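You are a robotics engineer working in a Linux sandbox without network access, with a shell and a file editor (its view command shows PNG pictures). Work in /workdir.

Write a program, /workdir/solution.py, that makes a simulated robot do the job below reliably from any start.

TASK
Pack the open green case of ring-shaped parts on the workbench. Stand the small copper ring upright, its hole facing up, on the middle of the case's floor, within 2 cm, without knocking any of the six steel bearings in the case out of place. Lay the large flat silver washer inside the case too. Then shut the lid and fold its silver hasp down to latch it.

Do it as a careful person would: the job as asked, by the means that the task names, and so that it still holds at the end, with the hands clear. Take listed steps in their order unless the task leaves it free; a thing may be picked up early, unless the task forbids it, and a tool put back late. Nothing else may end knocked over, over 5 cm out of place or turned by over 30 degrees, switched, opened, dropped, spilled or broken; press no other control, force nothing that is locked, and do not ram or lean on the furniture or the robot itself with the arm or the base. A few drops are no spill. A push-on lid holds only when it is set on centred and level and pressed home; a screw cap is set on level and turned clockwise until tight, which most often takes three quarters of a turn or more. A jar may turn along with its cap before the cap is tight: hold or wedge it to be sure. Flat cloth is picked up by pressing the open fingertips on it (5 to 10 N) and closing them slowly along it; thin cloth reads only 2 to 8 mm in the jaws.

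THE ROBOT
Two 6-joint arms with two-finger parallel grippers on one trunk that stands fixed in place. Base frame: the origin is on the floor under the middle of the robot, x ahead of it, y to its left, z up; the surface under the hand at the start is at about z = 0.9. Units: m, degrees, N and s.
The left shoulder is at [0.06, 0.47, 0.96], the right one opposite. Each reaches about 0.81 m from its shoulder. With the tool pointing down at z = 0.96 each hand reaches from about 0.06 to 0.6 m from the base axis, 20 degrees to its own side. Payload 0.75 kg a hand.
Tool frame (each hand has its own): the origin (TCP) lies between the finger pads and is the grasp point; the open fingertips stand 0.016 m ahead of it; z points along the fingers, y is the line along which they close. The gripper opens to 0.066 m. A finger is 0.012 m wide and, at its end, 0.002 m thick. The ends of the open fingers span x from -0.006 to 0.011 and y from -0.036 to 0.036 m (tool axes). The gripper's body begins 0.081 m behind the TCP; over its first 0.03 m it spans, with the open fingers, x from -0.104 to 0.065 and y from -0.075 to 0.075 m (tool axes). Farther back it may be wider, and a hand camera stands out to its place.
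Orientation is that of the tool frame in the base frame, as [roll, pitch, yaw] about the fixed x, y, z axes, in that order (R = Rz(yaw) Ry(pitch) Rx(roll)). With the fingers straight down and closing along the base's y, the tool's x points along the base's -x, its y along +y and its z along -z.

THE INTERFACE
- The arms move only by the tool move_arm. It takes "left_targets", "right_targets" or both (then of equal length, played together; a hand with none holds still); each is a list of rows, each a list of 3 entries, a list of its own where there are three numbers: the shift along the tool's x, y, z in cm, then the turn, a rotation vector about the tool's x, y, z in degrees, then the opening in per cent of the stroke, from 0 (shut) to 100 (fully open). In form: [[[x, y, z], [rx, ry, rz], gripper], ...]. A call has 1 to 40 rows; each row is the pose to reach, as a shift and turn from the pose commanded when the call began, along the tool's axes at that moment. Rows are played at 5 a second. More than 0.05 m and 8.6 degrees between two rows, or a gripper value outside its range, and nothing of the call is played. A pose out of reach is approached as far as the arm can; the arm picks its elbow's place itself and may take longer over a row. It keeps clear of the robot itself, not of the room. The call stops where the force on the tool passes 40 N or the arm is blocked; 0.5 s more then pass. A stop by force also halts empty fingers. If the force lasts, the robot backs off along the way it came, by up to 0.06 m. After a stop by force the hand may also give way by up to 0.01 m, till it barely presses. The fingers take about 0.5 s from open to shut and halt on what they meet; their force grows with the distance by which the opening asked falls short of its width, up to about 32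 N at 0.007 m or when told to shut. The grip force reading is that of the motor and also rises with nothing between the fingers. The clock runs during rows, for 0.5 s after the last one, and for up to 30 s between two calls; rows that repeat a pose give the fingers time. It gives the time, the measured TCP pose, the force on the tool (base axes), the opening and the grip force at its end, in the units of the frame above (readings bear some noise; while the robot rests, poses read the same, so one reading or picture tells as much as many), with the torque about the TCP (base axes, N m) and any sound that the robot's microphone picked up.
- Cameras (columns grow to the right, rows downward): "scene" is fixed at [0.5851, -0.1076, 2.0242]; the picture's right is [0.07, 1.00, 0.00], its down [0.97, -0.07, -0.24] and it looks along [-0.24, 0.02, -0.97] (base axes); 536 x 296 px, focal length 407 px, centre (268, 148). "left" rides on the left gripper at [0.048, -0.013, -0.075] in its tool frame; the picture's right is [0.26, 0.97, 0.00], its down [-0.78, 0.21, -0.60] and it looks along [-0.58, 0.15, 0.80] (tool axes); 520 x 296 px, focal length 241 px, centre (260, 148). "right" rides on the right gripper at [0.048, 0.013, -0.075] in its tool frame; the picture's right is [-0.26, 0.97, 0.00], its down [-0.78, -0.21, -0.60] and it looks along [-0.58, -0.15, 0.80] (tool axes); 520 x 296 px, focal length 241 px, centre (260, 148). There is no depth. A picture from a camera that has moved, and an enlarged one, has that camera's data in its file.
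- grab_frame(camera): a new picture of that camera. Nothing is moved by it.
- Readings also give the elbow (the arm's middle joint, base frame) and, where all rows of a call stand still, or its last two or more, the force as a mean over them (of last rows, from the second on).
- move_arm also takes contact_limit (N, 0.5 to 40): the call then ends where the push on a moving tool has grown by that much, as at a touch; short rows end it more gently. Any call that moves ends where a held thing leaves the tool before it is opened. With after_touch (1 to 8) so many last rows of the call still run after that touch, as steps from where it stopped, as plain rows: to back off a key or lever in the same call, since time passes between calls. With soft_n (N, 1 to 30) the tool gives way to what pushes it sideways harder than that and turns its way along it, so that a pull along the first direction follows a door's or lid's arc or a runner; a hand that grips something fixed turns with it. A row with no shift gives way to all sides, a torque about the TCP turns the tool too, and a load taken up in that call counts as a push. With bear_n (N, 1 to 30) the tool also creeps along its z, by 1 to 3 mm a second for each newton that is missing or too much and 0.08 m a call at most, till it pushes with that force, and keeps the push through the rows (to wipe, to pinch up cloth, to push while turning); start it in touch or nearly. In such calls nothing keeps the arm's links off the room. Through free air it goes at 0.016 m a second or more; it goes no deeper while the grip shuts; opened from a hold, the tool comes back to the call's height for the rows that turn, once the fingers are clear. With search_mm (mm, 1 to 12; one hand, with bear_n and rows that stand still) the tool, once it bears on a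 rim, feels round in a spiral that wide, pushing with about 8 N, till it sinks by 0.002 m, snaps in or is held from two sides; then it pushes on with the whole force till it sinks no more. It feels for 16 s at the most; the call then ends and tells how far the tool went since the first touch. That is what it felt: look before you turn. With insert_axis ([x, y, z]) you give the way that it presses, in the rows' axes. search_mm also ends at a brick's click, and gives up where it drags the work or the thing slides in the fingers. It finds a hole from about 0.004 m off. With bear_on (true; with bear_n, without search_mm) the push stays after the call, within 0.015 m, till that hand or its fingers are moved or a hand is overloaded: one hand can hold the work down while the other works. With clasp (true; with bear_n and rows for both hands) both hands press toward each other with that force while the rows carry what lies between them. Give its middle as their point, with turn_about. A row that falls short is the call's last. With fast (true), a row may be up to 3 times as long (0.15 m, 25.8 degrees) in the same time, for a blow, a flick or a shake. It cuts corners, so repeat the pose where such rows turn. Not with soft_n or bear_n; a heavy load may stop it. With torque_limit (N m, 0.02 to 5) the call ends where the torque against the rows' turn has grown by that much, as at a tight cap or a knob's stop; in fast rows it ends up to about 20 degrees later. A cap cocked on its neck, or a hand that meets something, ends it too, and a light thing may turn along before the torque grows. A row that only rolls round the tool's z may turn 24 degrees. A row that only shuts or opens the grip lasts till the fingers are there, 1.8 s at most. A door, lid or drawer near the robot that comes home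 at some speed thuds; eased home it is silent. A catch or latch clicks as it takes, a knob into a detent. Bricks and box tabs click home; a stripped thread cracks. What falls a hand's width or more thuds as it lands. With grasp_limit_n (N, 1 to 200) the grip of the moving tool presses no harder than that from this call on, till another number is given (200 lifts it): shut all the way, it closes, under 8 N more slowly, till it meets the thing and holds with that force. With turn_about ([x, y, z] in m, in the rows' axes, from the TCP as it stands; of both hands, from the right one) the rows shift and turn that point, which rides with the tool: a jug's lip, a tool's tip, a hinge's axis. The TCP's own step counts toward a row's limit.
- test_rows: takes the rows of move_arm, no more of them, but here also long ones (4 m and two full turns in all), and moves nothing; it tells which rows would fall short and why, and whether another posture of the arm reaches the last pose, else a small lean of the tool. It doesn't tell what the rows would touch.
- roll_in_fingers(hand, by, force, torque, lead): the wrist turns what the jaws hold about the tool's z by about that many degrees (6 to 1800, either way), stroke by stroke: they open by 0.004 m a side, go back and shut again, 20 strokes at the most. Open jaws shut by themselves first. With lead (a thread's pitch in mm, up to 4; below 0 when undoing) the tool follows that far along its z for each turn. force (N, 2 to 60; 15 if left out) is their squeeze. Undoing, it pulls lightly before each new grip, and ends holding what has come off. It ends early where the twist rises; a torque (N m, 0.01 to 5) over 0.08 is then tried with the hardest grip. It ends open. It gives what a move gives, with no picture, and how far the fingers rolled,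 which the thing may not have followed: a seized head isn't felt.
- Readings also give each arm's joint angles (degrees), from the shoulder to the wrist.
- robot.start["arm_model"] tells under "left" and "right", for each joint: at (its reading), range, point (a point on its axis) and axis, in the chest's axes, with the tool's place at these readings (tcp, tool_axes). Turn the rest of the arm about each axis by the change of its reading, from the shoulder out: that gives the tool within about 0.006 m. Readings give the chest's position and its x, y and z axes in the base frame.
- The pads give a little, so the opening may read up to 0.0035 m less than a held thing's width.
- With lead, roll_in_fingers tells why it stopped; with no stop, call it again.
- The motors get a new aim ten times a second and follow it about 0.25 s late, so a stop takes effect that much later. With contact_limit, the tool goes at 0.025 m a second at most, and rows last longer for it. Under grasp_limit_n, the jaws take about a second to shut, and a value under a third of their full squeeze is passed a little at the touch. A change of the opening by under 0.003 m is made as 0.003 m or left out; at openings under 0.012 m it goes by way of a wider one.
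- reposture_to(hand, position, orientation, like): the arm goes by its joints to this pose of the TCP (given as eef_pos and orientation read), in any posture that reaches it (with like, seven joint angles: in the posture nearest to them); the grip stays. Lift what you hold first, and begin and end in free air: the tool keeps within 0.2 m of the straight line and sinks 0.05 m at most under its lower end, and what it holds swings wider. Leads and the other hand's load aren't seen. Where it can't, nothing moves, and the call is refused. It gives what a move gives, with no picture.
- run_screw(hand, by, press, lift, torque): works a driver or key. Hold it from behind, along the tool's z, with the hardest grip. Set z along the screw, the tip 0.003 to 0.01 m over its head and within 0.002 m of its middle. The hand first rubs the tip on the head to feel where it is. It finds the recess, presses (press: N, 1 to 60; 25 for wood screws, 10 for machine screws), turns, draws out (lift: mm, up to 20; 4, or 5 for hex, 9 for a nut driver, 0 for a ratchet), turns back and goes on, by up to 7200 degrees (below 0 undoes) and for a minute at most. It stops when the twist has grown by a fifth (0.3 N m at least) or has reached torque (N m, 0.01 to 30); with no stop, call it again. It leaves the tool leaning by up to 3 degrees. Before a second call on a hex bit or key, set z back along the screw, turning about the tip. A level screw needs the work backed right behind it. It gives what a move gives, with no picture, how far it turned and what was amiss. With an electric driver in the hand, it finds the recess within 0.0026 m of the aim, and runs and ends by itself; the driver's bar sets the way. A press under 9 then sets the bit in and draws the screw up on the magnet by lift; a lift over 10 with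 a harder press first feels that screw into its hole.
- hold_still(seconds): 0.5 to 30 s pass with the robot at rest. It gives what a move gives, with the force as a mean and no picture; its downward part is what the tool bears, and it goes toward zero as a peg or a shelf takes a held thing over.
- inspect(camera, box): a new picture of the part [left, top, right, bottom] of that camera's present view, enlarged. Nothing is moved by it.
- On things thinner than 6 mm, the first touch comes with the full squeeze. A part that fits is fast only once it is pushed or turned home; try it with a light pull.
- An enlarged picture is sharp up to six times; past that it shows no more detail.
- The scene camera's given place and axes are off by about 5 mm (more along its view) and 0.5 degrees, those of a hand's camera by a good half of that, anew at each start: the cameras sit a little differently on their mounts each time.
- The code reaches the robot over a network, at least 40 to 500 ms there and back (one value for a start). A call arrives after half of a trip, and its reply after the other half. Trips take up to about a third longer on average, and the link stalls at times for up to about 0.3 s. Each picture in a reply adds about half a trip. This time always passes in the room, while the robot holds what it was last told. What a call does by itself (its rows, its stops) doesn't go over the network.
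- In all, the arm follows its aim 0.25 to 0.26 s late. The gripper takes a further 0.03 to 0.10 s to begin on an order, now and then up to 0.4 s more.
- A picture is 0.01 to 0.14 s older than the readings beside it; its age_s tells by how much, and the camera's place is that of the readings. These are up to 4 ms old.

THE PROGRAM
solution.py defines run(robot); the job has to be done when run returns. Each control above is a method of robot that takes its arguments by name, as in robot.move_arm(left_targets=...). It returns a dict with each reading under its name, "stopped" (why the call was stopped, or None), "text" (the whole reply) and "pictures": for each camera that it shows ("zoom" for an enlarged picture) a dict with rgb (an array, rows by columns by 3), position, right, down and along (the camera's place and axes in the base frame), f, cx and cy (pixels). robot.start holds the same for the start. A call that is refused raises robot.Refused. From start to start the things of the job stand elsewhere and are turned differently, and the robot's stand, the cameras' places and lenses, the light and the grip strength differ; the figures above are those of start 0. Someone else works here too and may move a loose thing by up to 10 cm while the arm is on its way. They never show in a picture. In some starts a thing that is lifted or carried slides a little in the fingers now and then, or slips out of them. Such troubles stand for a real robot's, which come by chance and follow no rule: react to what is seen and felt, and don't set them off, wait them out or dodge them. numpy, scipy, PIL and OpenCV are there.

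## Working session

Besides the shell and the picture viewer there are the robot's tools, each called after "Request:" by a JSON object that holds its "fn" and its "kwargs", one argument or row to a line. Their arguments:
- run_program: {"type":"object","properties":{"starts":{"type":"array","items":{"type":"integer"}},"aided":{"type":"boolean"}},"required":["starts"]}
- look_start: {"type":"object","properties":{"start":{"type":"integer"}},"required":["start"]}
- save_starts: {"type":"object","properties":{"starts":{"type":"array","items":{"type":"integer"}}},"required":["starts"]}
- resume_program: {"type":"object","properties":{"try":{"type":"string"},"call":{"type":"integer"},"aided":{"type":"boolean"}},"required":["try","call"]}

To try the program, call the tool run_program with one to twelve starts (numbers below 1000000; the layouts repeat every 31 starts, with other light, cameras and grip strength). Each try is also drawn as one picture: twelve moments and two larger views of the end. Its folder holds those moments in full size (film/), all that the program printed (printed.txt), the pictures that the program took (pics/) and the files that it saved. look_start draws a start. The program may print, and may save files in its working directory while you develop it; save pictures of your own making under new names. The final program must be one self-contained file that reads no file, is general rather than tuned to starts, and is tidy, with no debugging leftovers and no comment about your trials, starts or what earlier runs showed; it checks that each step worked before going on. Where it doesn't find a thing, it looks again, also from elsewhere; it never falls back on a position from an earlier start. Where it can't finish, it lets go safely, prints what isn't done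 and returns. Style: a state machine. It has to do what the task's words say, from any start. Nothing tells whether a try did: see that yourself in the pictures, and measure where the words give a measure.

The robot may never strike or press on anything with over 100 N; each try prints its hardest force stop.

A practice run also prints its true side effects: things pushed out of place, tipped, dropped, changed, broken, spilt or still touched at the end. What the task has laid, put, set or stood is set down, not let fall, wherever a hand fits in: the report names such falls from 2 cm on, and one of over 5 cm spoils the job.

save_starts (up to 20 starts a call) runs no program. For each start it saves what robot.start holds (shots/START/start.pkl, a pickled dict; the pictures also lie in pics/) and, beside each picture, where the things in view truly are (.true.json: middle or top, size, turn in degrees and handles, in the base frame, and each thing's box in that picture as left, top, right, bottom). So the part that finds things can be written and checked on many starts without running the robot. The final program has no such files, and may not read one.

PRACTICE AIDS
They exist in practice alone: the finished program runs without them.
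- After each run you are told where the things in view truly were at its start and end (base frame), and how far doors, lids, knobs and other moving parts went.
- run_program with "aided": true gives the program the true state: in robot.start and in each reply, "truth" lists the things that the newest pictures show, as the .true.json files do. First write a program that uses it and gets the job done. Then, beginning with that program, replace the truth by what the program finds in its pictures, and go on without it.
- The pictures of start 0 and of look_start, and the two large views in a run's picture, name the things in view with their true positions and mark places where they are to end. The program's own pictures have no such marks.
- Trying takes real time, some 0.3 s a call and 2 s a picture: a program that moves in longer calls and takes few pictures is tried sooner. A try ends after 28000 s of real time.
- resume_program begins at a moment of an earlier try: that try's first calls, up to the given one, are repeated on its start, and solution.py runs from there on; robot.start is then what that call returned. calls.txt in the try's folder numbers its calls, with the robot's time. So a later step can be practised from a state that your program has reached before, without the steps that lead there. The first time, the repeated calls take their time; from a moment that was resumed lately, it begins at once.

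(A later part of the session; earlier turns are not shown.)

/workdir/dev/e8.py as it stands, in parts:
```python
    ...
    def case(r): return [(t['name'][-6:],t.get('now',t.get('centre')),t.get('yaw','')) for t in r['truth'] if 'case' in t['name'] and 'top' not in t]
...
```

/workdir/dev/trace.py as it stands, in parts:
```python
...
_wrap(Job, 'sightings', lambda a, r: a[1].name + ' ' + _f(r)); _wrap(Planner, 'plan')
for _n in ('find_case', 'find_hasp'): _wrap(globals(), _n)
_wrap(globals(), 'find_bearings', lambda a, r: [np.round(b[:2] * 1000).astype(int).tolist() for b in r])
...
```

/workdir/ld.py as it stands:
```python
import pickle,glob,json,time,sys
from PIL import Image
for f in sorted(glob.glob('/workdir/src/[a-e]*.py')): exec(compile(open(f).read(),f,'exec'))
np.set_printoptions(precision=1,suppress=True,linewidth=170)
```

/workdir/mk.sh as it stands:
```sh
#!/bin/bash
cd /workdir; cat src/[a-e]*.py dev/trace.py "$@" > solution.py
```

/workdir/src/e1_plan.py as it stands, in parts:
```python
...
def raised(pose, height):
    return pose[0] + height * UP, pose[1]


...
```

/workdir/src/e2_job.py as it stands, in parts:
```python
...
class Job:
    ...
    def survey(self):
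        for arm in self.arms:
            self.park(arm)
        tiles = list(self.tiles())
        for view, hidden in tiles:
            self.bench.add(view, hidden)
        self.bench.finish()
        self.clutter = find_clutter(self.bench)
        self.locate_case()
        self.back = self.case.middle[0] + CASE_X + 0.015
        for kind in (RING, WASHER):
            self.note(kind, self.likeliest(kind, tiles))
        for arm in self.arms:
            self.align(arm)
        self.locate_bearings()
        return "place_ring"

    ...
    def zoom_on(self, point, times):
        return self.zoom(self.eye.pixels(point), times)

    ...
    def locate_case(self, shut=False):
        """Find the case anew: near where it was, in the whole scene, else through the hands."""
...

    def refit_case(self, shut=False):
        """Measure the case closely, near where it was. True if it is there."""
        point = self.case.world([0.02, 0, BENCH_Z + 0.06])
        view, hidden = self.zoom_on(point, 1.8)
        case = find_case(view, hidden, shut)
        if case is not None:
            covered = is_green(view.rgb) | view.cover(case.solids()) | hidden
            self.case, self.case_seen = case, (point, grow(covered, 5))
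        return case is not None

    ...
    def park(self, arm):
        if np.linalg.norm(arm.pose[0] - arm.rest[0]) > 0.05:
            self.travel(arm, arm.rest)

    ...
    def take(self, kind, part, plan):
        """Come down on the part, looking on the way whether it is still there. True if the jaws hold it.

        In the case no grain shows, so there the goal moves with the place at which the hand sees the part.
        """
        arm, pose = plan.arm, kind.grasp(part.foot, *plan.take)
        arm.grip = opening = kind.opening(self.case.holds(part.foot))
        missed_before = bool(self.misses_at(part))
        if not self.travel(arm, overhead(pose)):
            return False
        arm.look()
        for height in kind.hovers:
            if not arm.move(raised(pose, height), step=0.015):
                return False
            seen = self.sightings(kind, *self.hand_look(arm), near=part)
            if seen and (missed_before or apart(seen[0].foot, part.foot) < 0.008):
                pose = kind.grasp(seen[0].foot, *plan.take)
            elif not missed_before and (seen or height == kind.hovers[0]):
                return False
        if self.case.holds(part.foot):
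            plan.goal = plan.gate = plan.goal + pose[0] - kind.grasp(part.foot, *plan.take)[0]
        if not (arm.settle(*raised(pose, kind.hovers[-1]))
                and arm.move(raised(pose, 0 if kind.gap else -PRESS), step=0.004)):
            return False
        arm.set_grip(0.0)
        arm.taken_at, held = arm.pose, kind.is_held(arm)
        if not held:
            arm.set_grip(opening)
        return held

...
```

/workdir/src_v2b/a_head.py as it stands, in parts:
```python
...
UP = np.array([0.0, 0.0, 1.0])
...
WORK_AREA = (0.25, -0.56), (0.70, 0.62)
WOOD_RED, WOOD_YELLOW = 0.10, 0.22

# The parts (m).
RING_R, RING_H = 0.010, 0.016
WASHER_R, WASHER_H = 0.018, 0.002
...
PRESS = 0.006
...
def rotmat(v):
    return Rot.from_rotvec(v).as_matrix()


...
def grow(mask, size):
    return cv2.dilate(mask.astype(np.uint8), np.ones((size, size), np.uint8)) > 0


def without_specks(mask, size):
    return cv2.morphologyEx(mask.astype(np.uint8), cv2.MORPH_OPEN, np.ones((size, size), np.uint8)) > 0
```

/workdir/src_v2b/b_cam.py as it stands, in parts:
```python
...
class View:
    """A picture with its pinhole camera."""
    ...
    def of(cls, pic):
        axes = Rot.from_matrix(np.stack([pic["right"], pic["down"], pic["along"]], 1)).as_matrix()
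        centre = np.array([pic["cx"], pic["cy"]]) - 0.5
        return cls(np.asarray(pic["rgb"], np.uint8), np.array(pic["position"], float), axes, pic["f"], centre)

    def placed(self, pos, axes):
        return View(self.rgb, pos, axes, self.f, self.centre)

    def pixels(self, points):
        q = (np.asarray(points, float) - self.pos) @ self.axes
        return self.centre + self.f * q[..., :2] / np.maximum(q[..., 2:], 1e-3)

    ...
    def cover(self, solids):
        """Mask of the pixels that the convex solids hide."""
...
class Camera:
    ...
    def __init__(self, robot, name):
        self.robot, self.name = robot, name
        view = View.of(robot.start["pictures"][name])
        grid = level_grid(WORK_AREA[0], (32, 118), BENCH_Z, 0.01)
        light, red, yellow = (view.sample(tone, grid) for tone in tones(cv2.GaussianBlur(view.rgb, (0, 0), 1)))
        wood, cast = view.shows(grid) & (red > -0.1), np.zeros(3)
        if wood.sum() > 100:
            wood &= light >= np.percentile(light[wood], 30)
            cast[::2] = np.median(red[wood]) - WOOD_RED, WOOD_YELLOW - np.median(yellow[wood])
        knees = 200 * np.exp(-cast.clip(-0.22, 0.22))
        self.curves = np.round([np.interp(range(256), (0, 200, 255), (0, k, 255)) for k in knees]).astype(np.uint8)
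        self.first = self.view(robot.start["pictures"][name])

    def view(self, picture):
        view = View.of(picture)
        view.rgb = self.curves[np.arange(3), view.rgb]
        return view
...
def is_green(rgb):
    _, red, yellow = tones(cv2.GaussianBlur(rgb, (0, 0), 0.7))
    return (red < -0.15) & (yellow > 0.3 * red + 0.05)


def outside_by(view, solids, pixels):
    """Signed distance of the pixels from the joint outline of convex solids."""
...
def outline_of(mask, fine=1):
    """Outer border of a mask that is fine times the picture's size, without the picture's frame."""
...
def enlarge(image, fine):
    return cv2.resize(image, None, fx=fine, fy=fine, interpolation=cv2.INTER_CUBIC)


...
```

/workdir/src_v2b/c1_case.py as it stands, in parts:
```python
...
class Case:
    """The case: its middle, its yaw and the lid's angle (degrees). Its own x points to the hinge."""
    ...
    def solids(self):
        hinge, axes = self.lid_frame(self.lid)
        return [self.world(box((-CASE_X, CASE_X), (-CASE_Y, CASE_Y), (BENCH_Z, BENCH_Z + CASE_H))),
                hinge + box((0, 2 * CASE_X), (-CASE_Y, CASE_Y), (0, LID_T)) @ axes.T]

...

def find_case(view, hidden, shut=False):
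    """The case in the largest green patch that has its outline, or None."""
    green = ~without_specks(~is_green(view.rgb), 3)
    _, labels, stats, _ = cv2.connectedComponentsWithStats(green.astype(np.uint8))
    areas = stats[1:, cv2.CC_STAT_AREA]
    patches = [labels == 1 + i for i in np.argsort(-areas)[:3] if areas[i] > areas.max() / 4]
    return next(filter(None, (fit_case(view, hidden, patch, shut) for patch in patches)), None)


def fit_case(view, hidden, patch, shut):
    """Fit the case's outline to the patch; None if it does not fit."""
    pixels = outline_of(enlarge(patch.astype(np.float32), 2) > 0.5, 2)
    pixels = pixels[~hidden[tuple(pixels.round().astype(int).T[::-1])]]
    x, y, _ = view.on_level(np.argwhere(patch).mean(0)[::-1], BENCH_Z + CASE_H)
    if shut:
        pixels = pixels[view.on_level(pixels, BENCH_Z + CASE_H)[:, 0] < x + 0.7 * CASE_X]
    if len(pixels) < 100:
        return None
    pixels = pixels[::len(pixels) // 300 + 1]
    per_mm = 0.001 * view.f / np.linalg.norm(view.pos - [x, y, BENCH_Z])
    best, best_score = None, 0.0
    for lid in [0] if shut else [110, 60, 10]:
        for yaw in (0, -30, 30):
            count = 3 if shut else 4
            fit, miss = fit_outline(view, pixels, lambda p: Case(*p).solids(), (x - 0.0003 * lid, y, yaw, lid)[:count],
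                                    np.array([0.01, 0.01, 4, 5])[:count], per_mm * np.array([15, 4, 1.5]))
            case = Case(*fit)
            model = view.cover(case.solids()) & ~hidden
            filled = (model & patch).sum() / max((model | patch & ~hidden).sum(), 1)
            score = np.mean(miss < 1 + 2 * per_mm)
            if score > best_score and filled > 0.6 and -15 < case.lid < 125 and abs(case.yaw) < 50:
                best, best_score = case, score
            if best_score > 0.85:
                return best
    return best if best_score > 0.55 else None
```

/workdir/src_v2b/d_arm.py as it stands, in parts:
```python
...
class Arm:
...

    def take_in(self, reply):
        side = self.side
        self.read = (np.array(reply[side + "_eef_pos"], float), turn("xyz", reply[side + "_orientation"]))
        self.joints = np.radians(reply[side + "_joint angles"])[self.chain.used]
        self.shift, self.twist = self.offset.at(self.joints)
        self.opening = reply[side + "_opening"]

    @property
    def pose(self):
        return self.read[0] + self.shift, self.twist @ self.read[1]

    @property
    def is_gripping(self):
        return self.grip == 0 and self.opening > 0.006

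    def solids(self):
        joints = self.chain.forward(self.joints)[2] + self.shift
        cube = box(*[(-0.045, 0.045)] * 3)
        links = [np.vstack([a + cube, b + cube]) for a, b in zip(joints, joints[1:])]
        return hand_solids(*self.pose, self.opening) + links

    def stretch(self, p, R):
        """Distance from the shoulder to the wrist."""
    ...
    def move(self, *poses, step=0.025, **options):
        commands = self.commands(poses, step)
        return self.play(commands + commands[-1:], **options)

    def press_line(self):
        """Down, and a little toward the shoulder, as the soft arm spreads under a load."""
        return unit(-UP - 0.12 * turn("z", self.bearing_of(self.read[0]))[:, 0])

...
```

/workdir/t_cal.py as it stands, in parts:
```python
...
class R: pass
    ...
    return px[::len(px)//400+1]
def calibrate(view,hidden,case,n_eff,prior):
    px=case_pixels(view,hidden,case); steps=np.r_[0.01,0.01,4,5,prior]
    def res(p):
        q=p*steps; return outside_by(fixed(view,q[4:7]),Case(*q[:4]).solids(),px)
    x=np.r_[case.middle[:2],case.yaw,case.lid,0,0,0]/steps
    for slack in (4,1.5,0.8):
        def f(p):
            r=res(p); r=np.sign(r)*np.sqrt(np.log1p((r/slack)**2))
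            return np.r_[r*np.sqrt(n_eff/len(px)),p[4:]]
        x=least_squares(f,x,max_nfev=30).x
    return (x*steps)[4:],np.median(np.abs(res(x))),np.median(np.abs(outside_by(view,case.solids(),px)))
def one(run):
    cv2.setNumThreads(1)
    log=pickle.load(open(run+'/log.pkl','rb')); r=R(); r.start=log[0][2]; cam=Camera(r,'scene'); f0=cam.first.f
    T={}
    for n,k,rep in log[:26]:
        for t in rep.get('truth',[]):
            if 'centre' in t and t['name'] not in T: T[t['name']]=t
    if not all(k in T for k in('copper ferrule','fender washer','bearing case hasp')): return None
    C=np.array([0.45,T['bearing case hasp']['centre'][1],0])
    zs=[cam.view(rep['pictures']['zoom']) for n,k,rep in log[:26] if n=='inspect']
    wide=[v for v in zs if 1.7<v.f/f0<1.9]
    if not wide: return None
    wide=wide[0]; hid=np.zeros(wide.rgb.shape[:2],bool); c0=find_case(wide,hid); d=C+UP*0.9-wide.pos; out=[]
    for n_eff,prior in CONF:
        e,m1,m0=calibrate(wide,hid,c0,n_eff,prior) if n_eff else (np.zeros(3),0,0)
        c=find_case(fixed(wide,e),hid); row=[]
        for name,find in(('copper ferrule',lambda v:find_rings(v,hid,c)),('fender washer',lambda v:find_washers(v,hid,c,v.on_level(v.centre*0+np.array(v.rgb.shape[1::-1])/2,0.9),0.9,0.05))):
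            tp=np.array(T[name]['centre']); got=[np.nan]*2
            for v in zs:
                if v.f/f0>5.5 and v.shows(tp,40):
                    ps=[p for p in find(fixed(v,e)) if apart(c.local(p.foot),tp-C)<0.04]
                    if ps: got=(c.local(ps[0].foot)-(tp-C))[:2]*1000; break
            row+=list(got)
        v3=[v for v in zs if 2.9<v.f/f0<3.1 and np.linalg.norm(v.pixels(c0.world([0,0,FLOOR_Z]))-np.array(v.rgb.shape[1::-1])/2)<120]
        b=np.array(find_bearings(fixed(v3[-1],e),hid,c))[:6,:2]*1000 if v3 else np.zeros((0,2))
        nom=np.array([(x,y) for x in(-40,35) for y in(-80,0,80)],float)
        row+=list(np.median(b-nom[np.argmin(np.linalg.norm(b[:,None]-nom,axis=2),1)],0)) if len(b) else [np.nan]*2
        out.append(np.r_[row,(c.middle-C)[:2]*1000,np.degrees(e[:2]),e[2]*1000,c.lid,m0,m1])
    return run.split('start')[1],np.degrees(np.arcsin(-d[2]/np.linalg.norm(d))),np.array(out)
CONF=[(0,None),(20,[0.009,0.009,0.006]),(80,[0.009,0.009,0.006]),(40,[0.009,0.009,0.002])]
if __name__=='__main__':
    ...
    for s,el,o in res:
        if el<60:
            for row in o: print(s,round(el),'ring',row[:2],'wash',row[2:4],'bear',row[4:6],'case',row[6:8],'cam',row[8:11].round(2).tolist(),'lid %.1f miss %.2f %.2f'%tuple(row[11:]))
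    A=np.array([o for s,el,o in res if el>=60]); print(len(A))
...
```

```bash
cd /workdir && python - <<'P'
s=open('t_cal.py').read()
s=s.replace("def calibrate(view,hidden,case,n_eff,prior):","def calibrate(view,hidden,case,n_eff,prior,off,offsd):")
s=s.replace("steps=np.r_[0.01,0.01,4,5,prior]","steps=np.r_[0.01,0.01,4,5,prior,offsd]").replace(".solids(),px)\n    x=np.r_[case.middle[:2],case.yaw,case.lid,0,0,0]/steps",".solids(),px)+off+q[7]\n    x=np.r_[case.middle[:2],case.yaw,case.lid,0,0,0,0]/steps")
s=s.replace("for n_eff,prior in CONF","for n_eff,prior,off,offsd in CONF").replace("calibrate(wide,hid,c0,n_eff,prior)","calibrate(wide,hid,c0,n_eff,prior,off,offsd)")
s=s.replace("CONF=[(0,None),(20,[0.009,0.009,0.006]),(80,[0.009,0.009,0.006]),(40,[0.009,0.009,0.002])]","P3=[0.009,0.009,0.006]\nCONF=[(0,None,0,0),(30,P3,0.5,1e-3),(30,P3,0.9,1e-3),(30,P3,0.5,0.5),(80,P3,0.5,1)]")
s=s.replace("return (x*steps)[4:],np.median(np.abs(res(x))),np.median(np.abs(outside_by(view,case.solids(),px)))","return (x*steps)[4:7],np.median(np.abs(res(x))),off+x[7]*offsd")
s=s.replace("""        if el<60:
            for row in o: print(s,round(el),'ring',row[:2],'wash',row[2:4],'bear',row[4:6],'case',row[6:8],'cam',row[8:11].round(2).tolist(),'lid %.1f miss %.2f %.2f'%tuple(row[11:]))""","""        if el<60: print('%6s'%s,round(el),' | '.join('%5.1f %5.1f %5.1f'%tuple(row[[1,3,5]]) for row in o),'off %.1f'%o[-1,-2])""")
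open('t_cal.py','w').write(s)
P
python t_cal.py
```

```text
123456 25  -9.3  -4.0  -6.0 |  -9.0   3.3  -3.5 |  -8.2  -1.7  -5.5 |  -8.7   2.0  -4.0 |  -7.2   1.5  -4.5 off 0.7
    76 26  -5.9   7.3  -1.5 |  -4.1   2.8  -2.5 |  -3.2  -1.6  -4.0 |  -4.0   2.6  -2.5 |  -3.6   1.7  -3.0 off 0.6
 73205 27   0.1 -21.1 -10.0 |  -4.7   7.8  -0.0 |  -4.0   3.1  -3.0 |  -4.3   5.0  -0.0 |  -3.8   2.4  -4.0 off 1.0
161803 32  17.5  -3.6   6.0 |   0.4   0.5   1.5 |   4.8  -1.2   2.5 |   1.7   0.3   2.0 |   2.8   0.3   2.0 off 0.7
    45 41   nan -12.7  -3.5 |   nan   0.8  -0.5 |   nan  -2.3  -1.0 |   nan  -2.5  -1.0 |   nan  -5.8  -2.5 off 1.4
  3777 43   nan   6.2  -1.0 |   nan   2.7  -2.0 |   nan  -0.1  -2.5 |   nan   2.8  -2.0 |   nan   2.4  -2.0 off 0.6
905569 45   4.4  -1.1   1.5 |   0.7   0.1   0.5 |   3.9  -1.0   1.5 |   1.7  -0.3   0.0 |   2.6  -0.6   1.5 off 0.8
100003 50  -2.3   1.9  -2.0 |  -3.3   7.1  -1.0 |  -2.6   3.3  -2.0 |  -3.0   5.7  -1.0 |  -2.8   4.6  -2.0 off 0.8
38
mean [ -1.3  -0.2  -0.6  -0.9  -0.8  -0.5   0.7   0.7   0.    0.    0.  108.8   0.    0. ] 
  sd [1.2 1.3 1.4 1.5 0.8 0.8 4.3 6.  0.  0.  0.  0.7 0.  0. ]
mean [ -1.2  -0.3  -0.5  -0.4  -0.8  -0.4   1.6   0.5  -0.   -0.1   1.  108.9   0.5   0.4] 
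  sd [1.  1.  1.2 1.  0.7 0.5 5.2 6.3 0.1 0.1 4.  0.5 0.  0.1]
mean [ -1.6   0.4  -0.6  -1.5  -1.   -0.4   1.3  -0.   -0.   -0.   -2.2 108.5   0.9   0.4] 
  sd [1.1 1.1 1.4 0.9 0.7 0.7 5.7 5.5 0.1 0.1 4.1 0.5 0.  0.1]
mean [ -1.3  -0.2  -0.5  -0.7  -0.8  -0.5   1.7   0.   -0.   -0.1   0.5 108.8   0.6   0.4] 
  sd [1.  1.  1.2 0.9 0.8 0.6 4.7 5.7 0.1 0.1 2.3 0.5 0.2 0.1]
mean [ -1.4  -0.2  -0.5  -1.1  -0.8  -0.6   3.4  -1.   -0.1  -0.1  -0.  108.7   0.6   0.4] 
  sd [1.  1.  1.4 1.2 0.8 0.8 4.7 5.5 0.2 0.1 1.6 0.5 0.4 0.1]
```

```bash
cd /workdir && python - <<'P'
def sub(f,a,b):
    s=open(f).read(); assert s.count(a)==1,(f,a,s.count(a)); open(f,'w').write(s.replace(a,b))
f='src/b_cam.py'
sub(f,'''    def pixels(self, points):
''','''    def corrected(self, error):
        """The view with its camera tilted about x and y, and raised."""
        return self.placed(self.pos + error[2] * UP, rotmat([error[0], error[1], 0]) @ self.axes)

    def pixels(self, points):
''')
sub(f,'''        self.robot, self.name = robot, name
''','''        self.robot, self.name, self.error = robot, name, np.zeros(3)
''')
sub(f,'''        self.first = self.view(robot.start["pictures"][name])

    def view(self, picture):
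        view = View.of(picture)
''','''
    @property
    def first(self):
        return self.view(self.robot.start["pictures"][self.name])

    def view(self, picture):
        view = View.of(picture).corrected(self.error)
''')
f='src/c1_case.py'
sub(f,'''def find_case(view, hidden, shut=False):
    """The case in the largest green patch that has its outline, or None."""
    green = ~without_specks(~is_green(view.rgb), 3)
    _, labels, stats, _ = cv2.connectedComponentsWithStats(green.astype(np.uint8))
''','''def green_areas(view):
    return ~without_specks(~is_green(view.rgb), 3)


def open_outline(patch, hidden):
    pixels = outline_of(enlarge(patch.astype(np.float32), 2) > 0.5, 2)
    return pixels[~hidden[tuple(pixels.round().astype(int).T[::-1])]]


def find_case(view, hidden, shut=False):
    """The case in the largest green patch that has its outline, or None."""
    _, labels, stats, _ = cv2.connectedComponentsWithStats(green_areas(view).astype(np.uint8))
''')
sub(f,'''    pixels = outline_of(enlarge(patch.astype(np.float32), 2) > 0.5, 2)
    pixels = pixels[~hidden[tuple(pixels.round().astype(int).T[::-1])]]
    x, y''','''    pixels = open_outline(patch, hidden)
    x, y''')
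s=open(f).read().rstrip('\n')+'''


def camera_error(view, hidden, case):
    """The likeliest tilt and rise of the camera that give the case its true size; zero if its outline does not fit."""
    pixels = open_outline(green_areas(view) & grow(view.cover(case.solids()), 21), hidden)[::4]
    if len(pixels) < 100:
        return np.zeros(3)
    steps = np.r_[SCENE_DOUBT, 0.01, 0.01, 4, 5]

    def misses(x):
        error, place = np.split(x * steps, [3])
        return outside_by(view.corrected(error), Case(*place).solids(), pixels) + OUTLINE_INSET

    def costs(x, slack):
        return np.r_[x[:3], np.tanh(misses(x) / slack) * np.sqrt(40 / len(pixels))]

    x = np.r_[0, 0, 0, case.middle[:2], case.yaw, case.lid] / steps
    for slack in (5, 2.5, 1.2):
        x = least_squares(costs, x, args=(slack,), max_nfev=30).x
    return (x * steps)[:3] if np.mean(np.abs(misses(x)) < 1.5) > 0.6 else np.zeros(3)


'''
open(f,'w').write(s)
f='src/a_head.py'
sub(f,'''WOOD_RED, WOOD_YELLOW = 0.10, 0.22
''','''WOOD_RED, WOOD_YELLOW = 0.10, 0.22
SCENE_DOUBT = 0.009, 0.009, 0.006  # the scene camera's tilt (rad) and height (m)
OUTLINE_INSET = 0.65  # px by which a patch's outline lies inside the thing's edge
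''')
f='src/e2_job.py'
sub(f,'''            self.park(arm)
        tiles = list(self.tiles())
''','''            self.park(arm)
        self.level_scene_camera()
        tiles = list(self.tiles())
''')
sub(f,'''    def refit_case(self, shut=False):
''','''    def level_scene_camera(self):
        """A small error in the camera's tilt stretches a slanting view; the case's known size shows it up."""
        self.locate_case()
        if self.case_seen is not None:
            self.scene.error += camera_error(*self.zoom_on(self.case_seen[0], 1.8), self.case)
            self.eye = self.scene.first

    def refit_case(self, shut=False):
''')
sub(f,'''        for height in kind.hovers:
            if not arm.move(raised(pose, height), step=0.015):
                return False
''','''        friction = 0.0
        for height in kind.hovers:
            if not arm.move(raised(pose, height), step=0.015):
                return False
            friction = max(friction, arm.upthrust)
''')
sub(f,'''                and arm.move(raised(pose, 0 if kind.gap else -PRESS), step=0.004)):
''','''                and (arm.move(pose, step=0.004) if kind.gap else arm.touch_down(pose, friction))):
''')
f='src/d_arm.py'
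sub(f,'''        self.opening = reply[side + "_opening"]
''','''        self.opening, self.upthrust = reply[side + "_opening"], reply[side + "_contact_force"][2]
''')
sub(f,'''    def press_line(self):
''','''    def touch_down(self, pose, friction):
        """Sink below the pose till the force rises over what the joints' friction gave on the way down."""
        for depth in PRESS + np.arange(5) * 0.003:
            if not self.move((pose[0] - depth * UP, pose[1]), step=0.004):
                return False
            if self.upthrust > friction + 5:
                break
        return True

    def press_line(self):
''')
s=open('t_cal.py').read()
s=s.replace("e,m1,m0=calibrate(wide,hid,c0,n_eff,prior,off,offsd) if n_eff else (np.zeros(3),0,0)","e,m1,m0=(camera_error(wide,hid,c0),0,0) if n_eff<0 else calibrate(wide,hid,c0,n_eff,prior,off,offsd) if n_eff else (np.zeros(3),0,0)")
import re
s=re.sub(r"CONF=\[.*","CONF=[(0,None,0,0),(30,P3,0.65,1e-3),(-1,0,0,0)]",s)
s+="    print('zero',[s for s,el,o in res if not o[-1,8:11].any()])\n"
open('t_cal.py','w').write(s)
d=open('dev/trace.py').read()
if 'camera_error' not in d: open('dev/trace.py','w').write(d.replace("('find_case', 'find_hasp')","('find_case', 'find_hasp', 'camera_error')"))
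P
python t_cal.py
```

```text
123456 25  -9.3  -4.0  -6.0 |  -8.5   1.4  -4.5 |  -9.0   1.1  -4.0 off 0.0
    76 26  -5.9   7.3  -1.5 |  -3.8   1.2  -3.0 |  -3.9   1.8  -3.0 off 0.0
 73205 27   0.1 -21.1 -10.0 |  -4.5   6.0  -0.5 |  -4.5   5.8  -0.5 off 0.0
161803 32  17.5  -3.6   6.0 |   2.0   0.2   2.0 |   2.0   0.2   2.0 off 0.0
    45 41   nan -12.7  -3.5 |   nan  -0.3  -0.5 |   nan  -1.3  -0.5 off 0.0
  3777 43   nan   6.2  -1.0 |   nan   1.6  -2.0 |   nan   1.7  -2.0 off 0.0
905569 45   4.4  -1.1   1.5 |   1.9  -0.4   0.0 |   2.0  -0.4   0.0 off 0.0
100003 50  -2.3   1.9  -2.0 |  -3.0   5.7  -1.0 |  -2.9   5.4  -1.0 off 0.0
38
mean [ -1.3  -0.2  -0.6  -0.9  -0.8  -0.5   0.7   0.7   0.    0.    0.  108.8   0.    0. ] 
  sd [1.2 1.3 1.4 1.5 0.8 0.8 4.3 6.  0.  0.  0.  0.7 0.  0. ]
mean [ -1.4  -0.   -0.6  -0.8  -0.9  -0.4   1.5   0.3  -0.   -0.   -0.2 108.7   0.6   0.4] 
  sd [1.1 1.  1.2 0.9 0.7 0.5 5.3 5.9 0.1 0.1 4.  0.5 0.  0.1]
mean [ -1.4  -0.   -0.6  -0.8  -0.9  -0.4   1.3   0.6  -0.   -0.   -0.2 108.7   0.    0. ] 
  sd [1.  1.  1.2 0.9 0.7 0.6 5.1 6.  0.1 0.1 3.3 0.5 0.  0. ]
zero []
```

```bash
cd /workdir && ./mk.sh && python -m py_compile solution.py && echo ok
```

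```text
ok
```

Request:
{"fn": "run_program", "kwargs": {
  "starts": [161803,73205,123456,76,45,3777,905569,310012],
  "aided": true
}}

```text
start 161803: the program ran to its end; ended at 190 s after 121 calls; force stops 0; side effects: none; picture: runs/050_start161803/film.png
truly, at the start (base frame, m): bearing case top [0.45, 0.05, 0.905], turned -90.0 degrees; ball bearing middle [0.41, 0.05, 0.908], turned -87.0 degrees; ball bearing middle [0.485, 0.05, 0.908], turned -95.0 degrees; fender washer middle [0.349, 0.347, 0.901], turned 177.0 degrees; bearing case lid middle [0.57, 0.049, 1.027], turned to 110.0 degrees (shut 0.0, open 110.0); bearing case hasp middle [0.606, 0.05, 1.125], turned to 80.0 degrees (shut 0.0, open 80.0); brass knob middle [0.4, -0.28, 0.913], turned 0.0 degrees; moisture meter switch middle [0.577, 0.421, 0.93], slid to -0.0 (shut 0.0, open 0.012); moisture meter middle [0.569, 0.468, 0.913], turned 100.0 degrees; started nail middle [0.62, -0.35, 0.975], slid to 0.0 (shut 0.0, open 0.025); cordless driver chuck middle [0.63, 0.276, 1.094], turned to -0.0 degrees (shut 0.0, open 360.0); walnut serving board middle [0.63, -0.56, 0.91], turned 90.0 degrees; bar clamp middle [0.6, 0.759, 0.912], turned 0.0 degrees; shelf beam middle [0.62, -0.27, 0.93], turned 90.0 degrees; cordless driver trigger middle [0.684, 0.266, 1.051], slid to -0.0 (shut 0.0, open 0.008); cordless driver direction switch middle [0.691, 0.269, 1.07], slid to 0.0 (shut 0.0, open 0.008)
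truly, at the end (base frame, m): bearing case lid middle [0.449, 0.049, 0.954], turned to -0.0 degrees (shut 0.0, open 110.0); bearing case hasp middle [0.361, 0.049, 0.94], turned to -0.0 degrees (shut 0.0, open 80.0); brass knob middle [0.4, -0.28, 0.913], turned 0.0 degrees
truly, parts that move: bearing case lid turns from 0 (shut) to 110 (open) degrees: 110 at the start, -0 to 110 on the way, -0 at the end; bearing case hasp turns from 0 (shut) to 80 (open) degrees: 80 at the start, -0 to 80 on the way, -0 at the end; moisture meter switch slides from 0 (shut) to 12 (open) mm: -0 at the start, -0 to -0 on the way, -0 at the end; started nail slides from 0 (shut) to 25 (open) mm: 0 at the start, 0 to 0 on the way, 0 at the end; cordless driver chuck turns from 0 (shut) to 360 (open) degrees: -0 at the start, -0 to -0 on the way, -0 at the end; cordless driver trigger slides from 0 (shut) to 8 (open) mm: -0 at the start, -0 to -0 on the way, -0 at the end; cordless driver direction switch slides from 0 (shut) to 8 (open) mm: 0 at the start, 0 to 0 on the way, 0 at the end
Done: the ring and the washer are in the case, the lid is shut and the hasp is latched.

start 73205: the program ran to its end; ended at 241 s after 135 calls; force stops 0; side effects: none; picture: runs/050_start73205/film.png
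truly, at the start (base frame, m): copper ferrule middle [0.314, -0.258, 0.908], turned 85.0 degrees; bearing case top [0.45, 0.05, 0.905], turned -90.0 degrees; ball bearing middle [0.41, 0.05, 0.908], turned -87.0 degrees; ball bearing middle [0.485, 0.05, 0.908], turned -95.0 degrees; fender washer middle [0.349, 0.347, 0.901], turned 177.0 degrees; bearing case lid middle [0.57, 0.049, 1.027], turned to 110.0 degrees (shut 0.0, open 110.0); bearing case hasp middle [0.606, 0.05, 1.125], turned to 80.0 degrees (shut 0.0, open 80.0); brass knob middle [0.4, -0.28, 0.913], turned 0.0 degrees; moisture meter switch middle [0.577, 0.421, 0.93], slid to -0.0 (shut 0.0, open 0.012); moisture meter middle [0.569, 0.468, 0.913], turned 100.0 degrees; started nail middle [0.62, -0.35, 0.975], slid to 0.0 (shut 0.0, open 0.025); cordless driver chuck middle [0.63, 0.276, 1.094], turned to -0.0 degrees (shut 0.0, open 360.0); walnut serving board middle [0.63, -0.56, 0.91], turned 90.0 degrees; bar clamp middle [0.6, 0.759, 0.912], turned 0.0 degrees; ball bearing middle [0.41, 0.13, 0.908], turned -93.0 degrees; shelf beam middle [0.62, -0.27, 0.93], turned 90.0 degrees
truly, at the end (base frame, m): bearing case lid middle [0.451, 0.051, 0.954], turned to -0.0 degrees (shut 0.0, open 110.0); bearing case hasp middle [0.363, 0.052, 0.94], turned to -0.0 degrees (shut 0.0, open 80.0); brass knob middle [0.4, -0.28, 0.913], turned 0.0 degrees; moisture meter switch middle [0.577, 0.421, 0.93], slid to -0.0 (shut 0.0, open 0.012); moisture meter middle [0.569, 0.468, 0.913], turned 100.0 degrees
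truly, parts that move: bearing case lid turns from 0 (shut) to 110 (open) degrees: 110 at the start, -0 to 110 on the way, -0 at the end; bearing case hasp turns from 0 (shut) to 80 (open) degrees: 80 at the start, -0 to 80 on the way, -0 at the end; moisture meter switch slides from 0 (shut) to 12 (open) mm: -0 at the start, -0 to -0 on the way, -0 at the end; started nail slides from 0 (shut) to 25 (open) mm: 0 at the start, 0 to 0 on the way, 0 at the end; cordless driver chuck turns from 0 (shut) to 360 (open) degrees: -0 at the start, -0 to -0 on the way, -0 at the end; cordless driver trigger slides from 0 (shut) to 8 (open) mm: -0 at the start, -0 to -0 on the way, -0 at the end; centre top bench drawer slides from 0 (shut) to 380 (open) mm: 0 at the start, 0 to 0 on the way, 0 at the end; cordless driver direction switch slides from 0 (shut) to 8 (open) mm: 0 at the start, 0 to 0 on the way, 0 at the end
Done: the ring and the washer are in the case, the lid is shut and the hasp is latched.

start 123456: the program ran to its end; ended at 365 s after 244 calls; force stops 4, the hardest at 59 N; side effects: none; picture: runs/050_start123456/film.png
truly, at the start (base frame, m): copper ferrule middle [0.314, -0.258, 0.908], turned 85.0 degrees; bearing case top [0.45, 0.05, 0.905], turned -90.0 degrees; ball bearing middle [0.485, 0.05, 0.908], turned -95.0 degrees; fender washer middle [0.349, 0.347, 0.901], turned 177.0 degrees; bearing case lid middle [0.57, 0.049, 1.027], turned to 110.0 degrees (shut 0.0, open 110.0); brass knob middle [0.4, -0.28, 0.913], turned 0.0 degrees; moisture meter switch middle [0.577, 0.421, 0.93], slid to -0.0 (shut 0.0, open 0.012); moisture meter middle [0.569, 0.468, 0.913], turned 100.0 degrees; started nail middle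 [0.62, -0.35, 0.975], slid to 0.0 (shut 0.0, open 0.025); cordless driver chuck middle [0.63, 0.276, 1.094], turned to -0.0 degrees (shut 0.0, open 360.0); walnut serving board middle [0.63, -0.56, 0.91], turned 90.0 degrees; bar clamp middle [0.6, 0.759, 0.912], turned 0.0 degrees; shelf beam middle [0.62, -0.27, 0.93], turned 90.0 degrees
truly, at the end (base frame, m): bearing case lid middle [0.449, 0.049, 0.954], turned to -0.0 degrees (shut 0.0, open 110.0); bearing case hasp middle [0.361, 0.05, 0.94], turned to -0.0 degrees (shut 0.0, open 80.0); brass knob middle [0.4, -0.28, 0.913], turned 0.0 degrees; moisture meter switch middle [0.577, 0.421, 0.93], slid to -0.0 (shut 0.0, open 0.012); moisture meter middle [0.569, 0.468, 0.913], turned 100.0 degrees
truly, parts that move: bearing case lid turns from 0 (shut) to 110 (open) degrees: 110 at the start, -0 to 110 on the way, -0 at the end; moisture meter switch slides from 0 (shut) to 12 (open) mm: -0 at the start, -0 to -0 on the way, -0 at the end; started nail slides from 0 (shut) to 25 (open) mm: 0 at the start, 0 to 0 on the way, 0 at the end; cordless driver chuck turns from 0 (shut) to 360 (open) degrees: -0 at the start, -0 to -0 on the way, -0 at the end; bearing case hasp turns from 0 (shut) to 80 (open) degrees: 80 at the start, -0 to 80 on the way, -0 at the end; old nail slides from 0 (shut) to 25 (open) mm: 16 at the start, 16 to 16 on the way, 16 at the end; cordless driver trigger slides from 0 (shut) to 8 (open) mm: -0 at the start, -0 to -0 on the way, -0 at the end; cordless driver direction switch slides from 0 (shut) to 8 (open) mm: 0 at the start, 0 to 0 on the way, 0 at the end
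Done: the ring and the washer are in the case, the lid is shut and the hasp is latched.

start 76: the program ran to its end; ended at 211 s after 127 calls; force stops 0; side effects: none; picture: runs/050_start76/film.png
truly, at the start (base frame, m): copper ferrule middle [0.314, -0.258, 0.908], turned 85.0 degrees; bearing case top [0.45, 0.05, 0.905], turned -90.0 degrees; ball bearing middle [0.41, 0.05, 0.908], turned -87.0 degrees; ball bearing middle [0.485, 0.05, 0.908], turned -95.0 degrees; fender washer middle [0.349, 0.347, 0.901], turned 177.0 degrees; bearing case lid middle [0.57, 0.049, 1.027], turned to 110.0 degrees (shut 0.0, open 110.0); bearing case hasp middle [0.606, 0.05, 1.125], turned to 80.0 degrees (shut 0.0, open 80.0); brass knob middle [0.4, -0.28, 0.913], turned 0.0 degrees; moisture meter switch middle [0.577, 0.421, 0.93], slid to -0.0 (shut 0.0, open 0.012); moisture meter middle [0.569, 0.468, 0.913], turned 100.0 degrees; started nail middle [0.62, -0.35, 0.975], slid to 0.0 (shut 0.0, open 0.025); cordless driver chuck middle [0.63, 0.276, 1.094], turned to -0.0 degrees (shut 0.0, open 360.0); walnut serving board middle [0.63, -0.56, 0.91], turned 90.0 degrees; bar clamp middle [0.6, 0.759, 0.912], turned 0.0 degrees; ball bearing middle [0.41, 0.13, 0.908], turned -93.0 degrees; shelf beam middle [0.62, -0.27, 0.93], turned 90.0 degrees
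truly, at the end (base frame, m): bearing case lid middle [0.449, 0.05, 0.954], turned to -0.0 degrees (shut 0.0, open 110.0); bearing case hasp middle [0.36, 0.051, 0.94], turned to -0.0 degrees (shut 0.0, open 80.0); brass knob middle [0.4, -0.28, 0.913], turned 0.0 degrees; moisture meter switch middle [0.577, 0.421, 0.93], slid to -0.0 (shut 0.0, open 0.012); moisture meter middle [0.569, 0.468, 0.913], turned 100.0 degrees
truly, parts that move: bearing case lid turns from 0 (shut) to 110 (open) degrees: 110 at the start, -0 to 110 on the way, -0 at the end; bearing case hasp turns from 0 (shut) to 80 (open) degrees: 80 at the start, -0 to 80 on the way, -0 at the end; moisture meter switch slides from 0 (shut) to 12 (open) mm: -0 at the start, -0 to -0 on the way, -0 at the end; started nail slides from 0 (shut) to 25 (open) mm: 0 at the start, 0 to 0 on the way, 0 at the end; cordless driver chuck turns from 0 (shut) to 360 (open) degrees: -0 at the start, -0 to -0 on the way, -0 at the end; cordless driver trigger slides from 0 (shut) to 8 (open) mm: -0 at the start, -0 to -0 on the way, -0 at the end; old nail slides from 0 (shut) to 25 (open) mm: 16 at the start, 16 to 16 on the way, 16 at the end; cordless driver direction switch slides from 0 (shut) to 8 (open) mm: 0 at the start, 0 to 0 on the way, 0 at the end
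Done: the ring and the washer are in the case, the lid is shut and the hasp is latched.

start 45: the program ran to its end; ended at 178 s after 116 calls; force stops 0; side effects: none; picture: runs/050_start45/film.png
truly, at the start (base frame, m): copper ferrule middle [0.314, -0.258, 0.908], turned 85.0 degrees; bearing case top [0.45, 0.05, 0.905], turned -90.0 degrees; ball bearing middle [0.41, 0.05, 0.908], turned -87.0 degrees; fender washer middle [0.349, 0.347, 0.901], turned 177.0 degrees; bearing case lid middle [0.57, 0.049, 1.027], turned to 110.0 degrees (shut 0.0, open 110.0); bearing case hasp middle [0.606, 0.05, 1.125], turned to 80.0 degrees (shut 0.0, open 80.0); brass knob middle [0.4, -0.28, 0.913], turned 0.0 degrees; moisture meter switch middle [0.577, 0.421, 0.93], slid to -0.0 (shut 0.0, open 0.012); moisture meter middle [0.569, 0.468, 0.913], turned 100.0 degrees; started nail middle [0.62, -0.35, 0.975], slid to 0.0 (shut 0.0, open 0.025); cordless driver chuck middle [0.63, 0.276, 1.094], turned to -0.0 degrees (shut 0.0, open 360.0); walnut serving board middle [0.63, -0.56, 0.91], turned 90.0 degrees; south top bench drawer middle [0.479, -0.435, 0.77], slid to -0.0 (shut 0.0, open 0.38); bar clamp middle [0.6, 0.759, 0.912], turned 0.0 degrees; north top bench drawer middle [0.479, 0.545, 0.77], slid to 0.0 (shut 0.0, open 0.38); shelf beam middle [0.62, -0.27, 0.93], turned 90.0 degrees
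truly, at the end (base frame, m): bearing case lid middle [0.45, 0.052, 0.954], turned to -0.0 degrees (shut 0.0, open 110.0); bearing case hasp middle [0.362, 0.054, 0.94], turned to -0.0 degrees (shut 0.0, open 80.0); brass knob middle [0.4, -0.28, 0.913], turned 0.0 degrees; moisture meter switch middle [0.577, 0.421, 0.93], slid to -0.0 (shut 0.0, open 0.012); moisture meter middle [0.569, 0.468, 0.913], turned 100.0 degrees
truly, parts that move: bearing case lid turns from 0 (shut) to 110 (open) degrees: 110 at the start, -0 to 110 on the way, -0 at the end; bearing case hasp turns from 0 (shut) to 80 (open) degrees: 80 at the start, -0 to 80 on the way, -0 at the end; moisture meter switch slides from 0 (shut) to 12 (open) mm: -0 at the start, -0 to -0 on the way, -0 at the end; started nail slides from 0 (shut) to 25 (open) mm: 0 at the start, 0 to 0 on the way, 0 at the end; cordless driver chuck turns from 0 (shut) to 360 (open) degrees: -0 at the start, -0 to -0 on the way, -0 at the end; south top bench drawer slides from 0 (shut) to 380 (open) mm: -0 at the start, -0 to -0 on the way, -0 at the end; north top bench drawer slides from 0 (shut) to 380 (open) mm: 0 at the start, 0 to 0 on the way, 0 at the end; centre top bench drawer slides from 0 (shut) to 380 (open) mm: 0 at the start, 0 to 0 on the way, 0 at the end
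Done: the ring and the washer are in the case, the lid is shut and the hasp is latched.

start 3777: the program ran to its end; ended at 178 s after 120 calls; force stops 0; side effects: none; picture: runs/050_start3777/film.png
truly, at the start (base frame, m): copper ferrule middle [0.334, -0.174, 0.908], turned 178.0 degrees; bearing case top [0.45, 0.05, 0.905], turned -90.0 degrees; ball bearing middle [0.41, 0.05, 0.908], turned -87.0 degrees; ball bearing middle [0.485, 0.05, 0.908], turned -95.0 degrees; fender washer middle [0.42, 0.312, 0.901], turned -30.0 degrees; bearing case lid middle [0.57, 0.049, 1.027], turned to 110.0 degrees (shut 0.0, open 110.0); bearing case hasp middle [0.606, 0.05, 1.125], turned to 80.0 degrees (shut 0.0, open 80.0); brass knob middle [0.4, -0.28, 0.913], turned 0.0 degrees; moisture meter switch middle [0.577, 0.421, 0.93], slid to -0.0 (shut 0.0, open 0.012); moisture meter middle [0.569, 0.468, 0.913], turned 100.0 degrees; cordless driver chuck middle [0.63, 0.276, 1.094], turned to -0.0 degrees (shut 0.0, open 360.0); started nail middle [0.62, -0.35, 0.975], slid to 0.0 (shut 0.0, open 0.025); walnut serving board middle [0.63, -0.56, 0.91], turned 90.0 degrees; south top bench drawer middle [0.479, -0.435, 0.77], slid to -0.0 (shut 0.0, open 0.38); bar clamp middle [0.6, 0.759, 0.912], turned 0.0 degrees; north top bench drawer middle [0.479, 0.545, 0.77], slid to 0.0 (shut 0.0, open 0.38)
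truly, at the end (base frame, m): bearing case lid middle [0.45, 0.051, 0.954], turned to -0.0 degrees (shut 0.0, open 110.0); bearing case hasp middle [0.362, 0.051, 0.94], turned to 0.0 degrees (shut 0.0, open 80.0); brass knob middle [0.4, -0.28, 0.913], turned 0.0 degrees; moisture meter switch middle [0.577, 0.421, 0.93], slid to -0.0 (shut 0.0, open 0.012); moisture meter middle [0.569, 0.468, 0.913], turned 100.0 degrees
truly, parts that move: bearing case lid turns from 0 (shut) to 110 (open) degrees: 110 at the start, -0 to 110 on the way, -0 at the end; bearing case hasp turns from 0 (shut) to 80 (open) degrees: 80 at the start, -0 to 80 on the way, 0 at the end; moisture meter switch slides from 0 (shut) to 12 (open) mm: -0 at the start, -0 to -0 on the way, -0 at the end; cordless driver chuck turns from 0 (shut) to 360 (open) degrees: -0 at the start, -0 to -0 on the way, -0 at the end; started nail slides from 0 (shut) to 25 (open) mm: 0 at the start, 0 to 0 on the way, 0 at the end; south top bench drawer slides from 0 (shut) to 380 (open) mm: -0 at the start, -0 to -0 on the way, -0 at the end; north top bench drawer slides from 0 (shut) to 380 (open) mm: 0 at the start, 0 to 0 on the way, 0 at the end; centre top bench drawer slides from 0 (shut) to 380 (open) mm: 0 at the start, 0 to 0 on the way, 0 at the end
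Done: the ring and the washer are in the case, the lid is shut and the hasp is latched.

start 905569: the program ran to its end; ended at 241 s after 145 calls; force stops 0; side effects: none; picture: runs/050_start905569/film.png
truly, at the start (base frame, m): copper ferrule middle [0.418, -0.232, 0.908], turned 139.0 degrees; bearing case top [0.45, 0.05, 0.905], turned -90.0 degrees; ball bearing middle [0.41, 0.05, 0.908], turned -87.0 degrees; ball bearing middle [0.485, 0.05, 0.908], turned -95.0 degrees; fender washer middle [0.38, 0.401, 0.901], turned -170.0 degrees; bearing case lid middle [0.57, 0.049, 1.027], turned to 110.0 degrees (shut 0.0, open 110.0); bearing case hasp middle [0.606, 0.05, 1.125], turned to 80.0 degrees (shut 0.0, open 80.0); brass knob middle [0.4, -0.28, 0.913], turned 0.0 degrees; moisture meter switch middle [0.577, 0.421, 0.93], slid to -0.0 (shut 0.0, open 0.012); moisture meter middle [0.569, 0.468, 0.913], turned 100.0 degrees; started nail middle [0.62, -0.35, 0.975], slid to 0.0 (shut 0.0, open 0.025); cordless driver chuck middle [0.63, 0.276, 1.094], turned to -0.0 degrees (shut 0.0, open 360.0); walnut serving board middle [0.63, -0.56, 0.91], turned 90.0 degrees; bar clamp middle [0.6, 0.759, 0.912], turned 0.0 degrees; ball bearing middle [0.41, 0.13, 0.908], turned -93.0 degrees; shelf beam middle [0.62, -0.27, 0.93], turned 90.0 degrees
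truly, at the end (base frame, m): bearing case lid middle [0.453, 0.052, 0.954], turned to -0.0 degrees (shut 0.0, open 110.0); bearing case hasp middle [0.364, 0.053, 0.94], turned to 0.1 degrees (shut 0.0, open 80.0); brass knob middle [0.4, -0.28, 0.913], turned 0.0 degrees; moisture meter switch middle [0.577, 0.421, 0.93], slid to -0.0 (shut 0.0, open 0.012); moisture meter middle [0.569, 0.468, 0.913], turned 100.0 degrees
truly, parts that move: bearing case lid turns from 0 (shut) to 110 (open) degrees: 110 at the start, -0 to 110 on the way, -0 at the end; bearing case hasp turns from 0 (shut) to 80 (open) degrees: 80 at the start, -0 to 80 on the way, 0.1 at the end; moisture meter switch slides from 0 (shut) to 12 (open) mm: -0 at the start, -0 to -0 on the way, -0 at the end; started nail slides from 0 (shut) to 25 (open) mm: 0 at the start, 0 to 0 on the way, 0 at the end; cordless driver chuck turns from 0 (shut) to 360 (open) degrees: -0 at the start, -0 to -0 on the way, -0 at the end; cordless driver trigger slides from 0 (shut) to 8 (open) mm: -0 at the start, -0 to -0 on the way, -0 at the end; old nail slides from 0 (shut) to 25 (open) mm: 16 at the start, 16 to 16 on the way, 16 at the end; cordless driver direction switch slides from 0 (shut) to 8 (open) mm: 0 at the start, 0 to 0 on the way, 0 at the end
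The washer slipped out of the fingers.
The washer slipped out of the fingers.
Done: the ring and the washer are in the case, the lid is shut and the hasp is latched.

start 310012: the program ran to its end; ended at 195 s after 133 calls; force stops 0; side effects: none; picture: runs/050_start310012/film.png
truly, at the start (base frame, m): copper ferrule middle [0.343, -0.137, 0.908], turned 129.0 degrees; bearing case top [0.45, 0.05, 0.905], turned -90.0 degrees; ball bearing middle [0.41, 0.05, 0.908], turned -87.0 degrees; ball bearing middle [0.485, 0.05, 0.908], turned -95.0 degrees; fender washer middle [0.562, 0.309, 0.901], turned 20.0 degrees; bearing case lid middle [0.57, 0.049, 1.027], turned to 110.0 degrees (shut 0.0, open 110.0); bearing case hasp middle [0.606, 0.05, 1.125], turned to 80.0 degrees (shut 0.0, open 80.0); brass knob middle [0.4, -0.28, 0.913], turned 0.0 degrees; moisture meter switch middle [0.577, 0.421, 0.93], slid to -0.0 (shut 0.0, open 0.012); moisture meter middle [0.569, 0.468, 0.913], turned 100.0 degrees; started nail middle [0.62, -0.35, 0.975], slid to 0.0 (shut 0.0, open 0.025); cordless driver chuck middle [0.63, 0.276, 1.094], turned to -0.0 degrees (shut 0.0, open 360.0); walnut serving board middle [0.63, -0.56, 0.91], turned 90.0 degrees; bar clamp middle [0.6, 0.759, 0.912], turned 0.0 degrees; ball bearing middle [0.41, 0.13, 0.908], turned -93.0 degrees; shelf beam middle [0.62, -0.27, 0.93], turned 90.0 degrees
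truly, at the end (base frame, m): bearing case lid middle [0.449, 0.051, 0.954], turned to -0.0 degrees (shut 0.0, open 110.0); bearing case hasp middle [0.361, 0.052, 0.94], turned to 0.1 degrees (shut 0.0, open 80.0); brass knob middle [0.4, -0.28, 0.913], turned 0.0 degrees; moisture meter switch middle [0.577, 0.421, 0.93], slid to -0.0 (shut 0.0, open 0.012); moisture meter middle [0.569, 0.468, 0.913], turned 100.0 degrees
truly, parts that move: bearing case lid turns from 0 (shut) to 110 (open) degrees: 110 at the start, -0 to 110 on the way, -0 at the end; bearing case hasp turns from 0 (shut) to 80 (open) degrees: 80 at the start, 0 to 80 on the way, 0.1 at the end; moisture meter switch slides from 0 (shut) to 12 (open) mm: -0 at the start, -0 to -0 on the way, -0 at the end; started nail slides from 0 (shut) to 25 (open) mm: 0 at the start, 0 to 0 on the way, 0 at the end; cordless driver chuck turns from 0 (shut) to 360 (open) degrees: -0 at the start, -0 to -0 on the way, -0 at the end; centre top bench drawer slides from 0 (shut) to 380 (open) mm: 0 at the start, 0 to 0 on the way, 0 at the end; centre middle bench drawer slides from 0 (shut) to 380 (open) mm: 0 at the start, 0 to 0 on the way, 0 at the end; cordless driver direction switch slides from 0 (shut) to 8 (open) mm: 0 at the start, 0 to 0 on the way, 0 at the end
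The washer slipped out of the fingers.
Done: the ring and the washer are in the case, the lid is shut and the hasp is latched.
```

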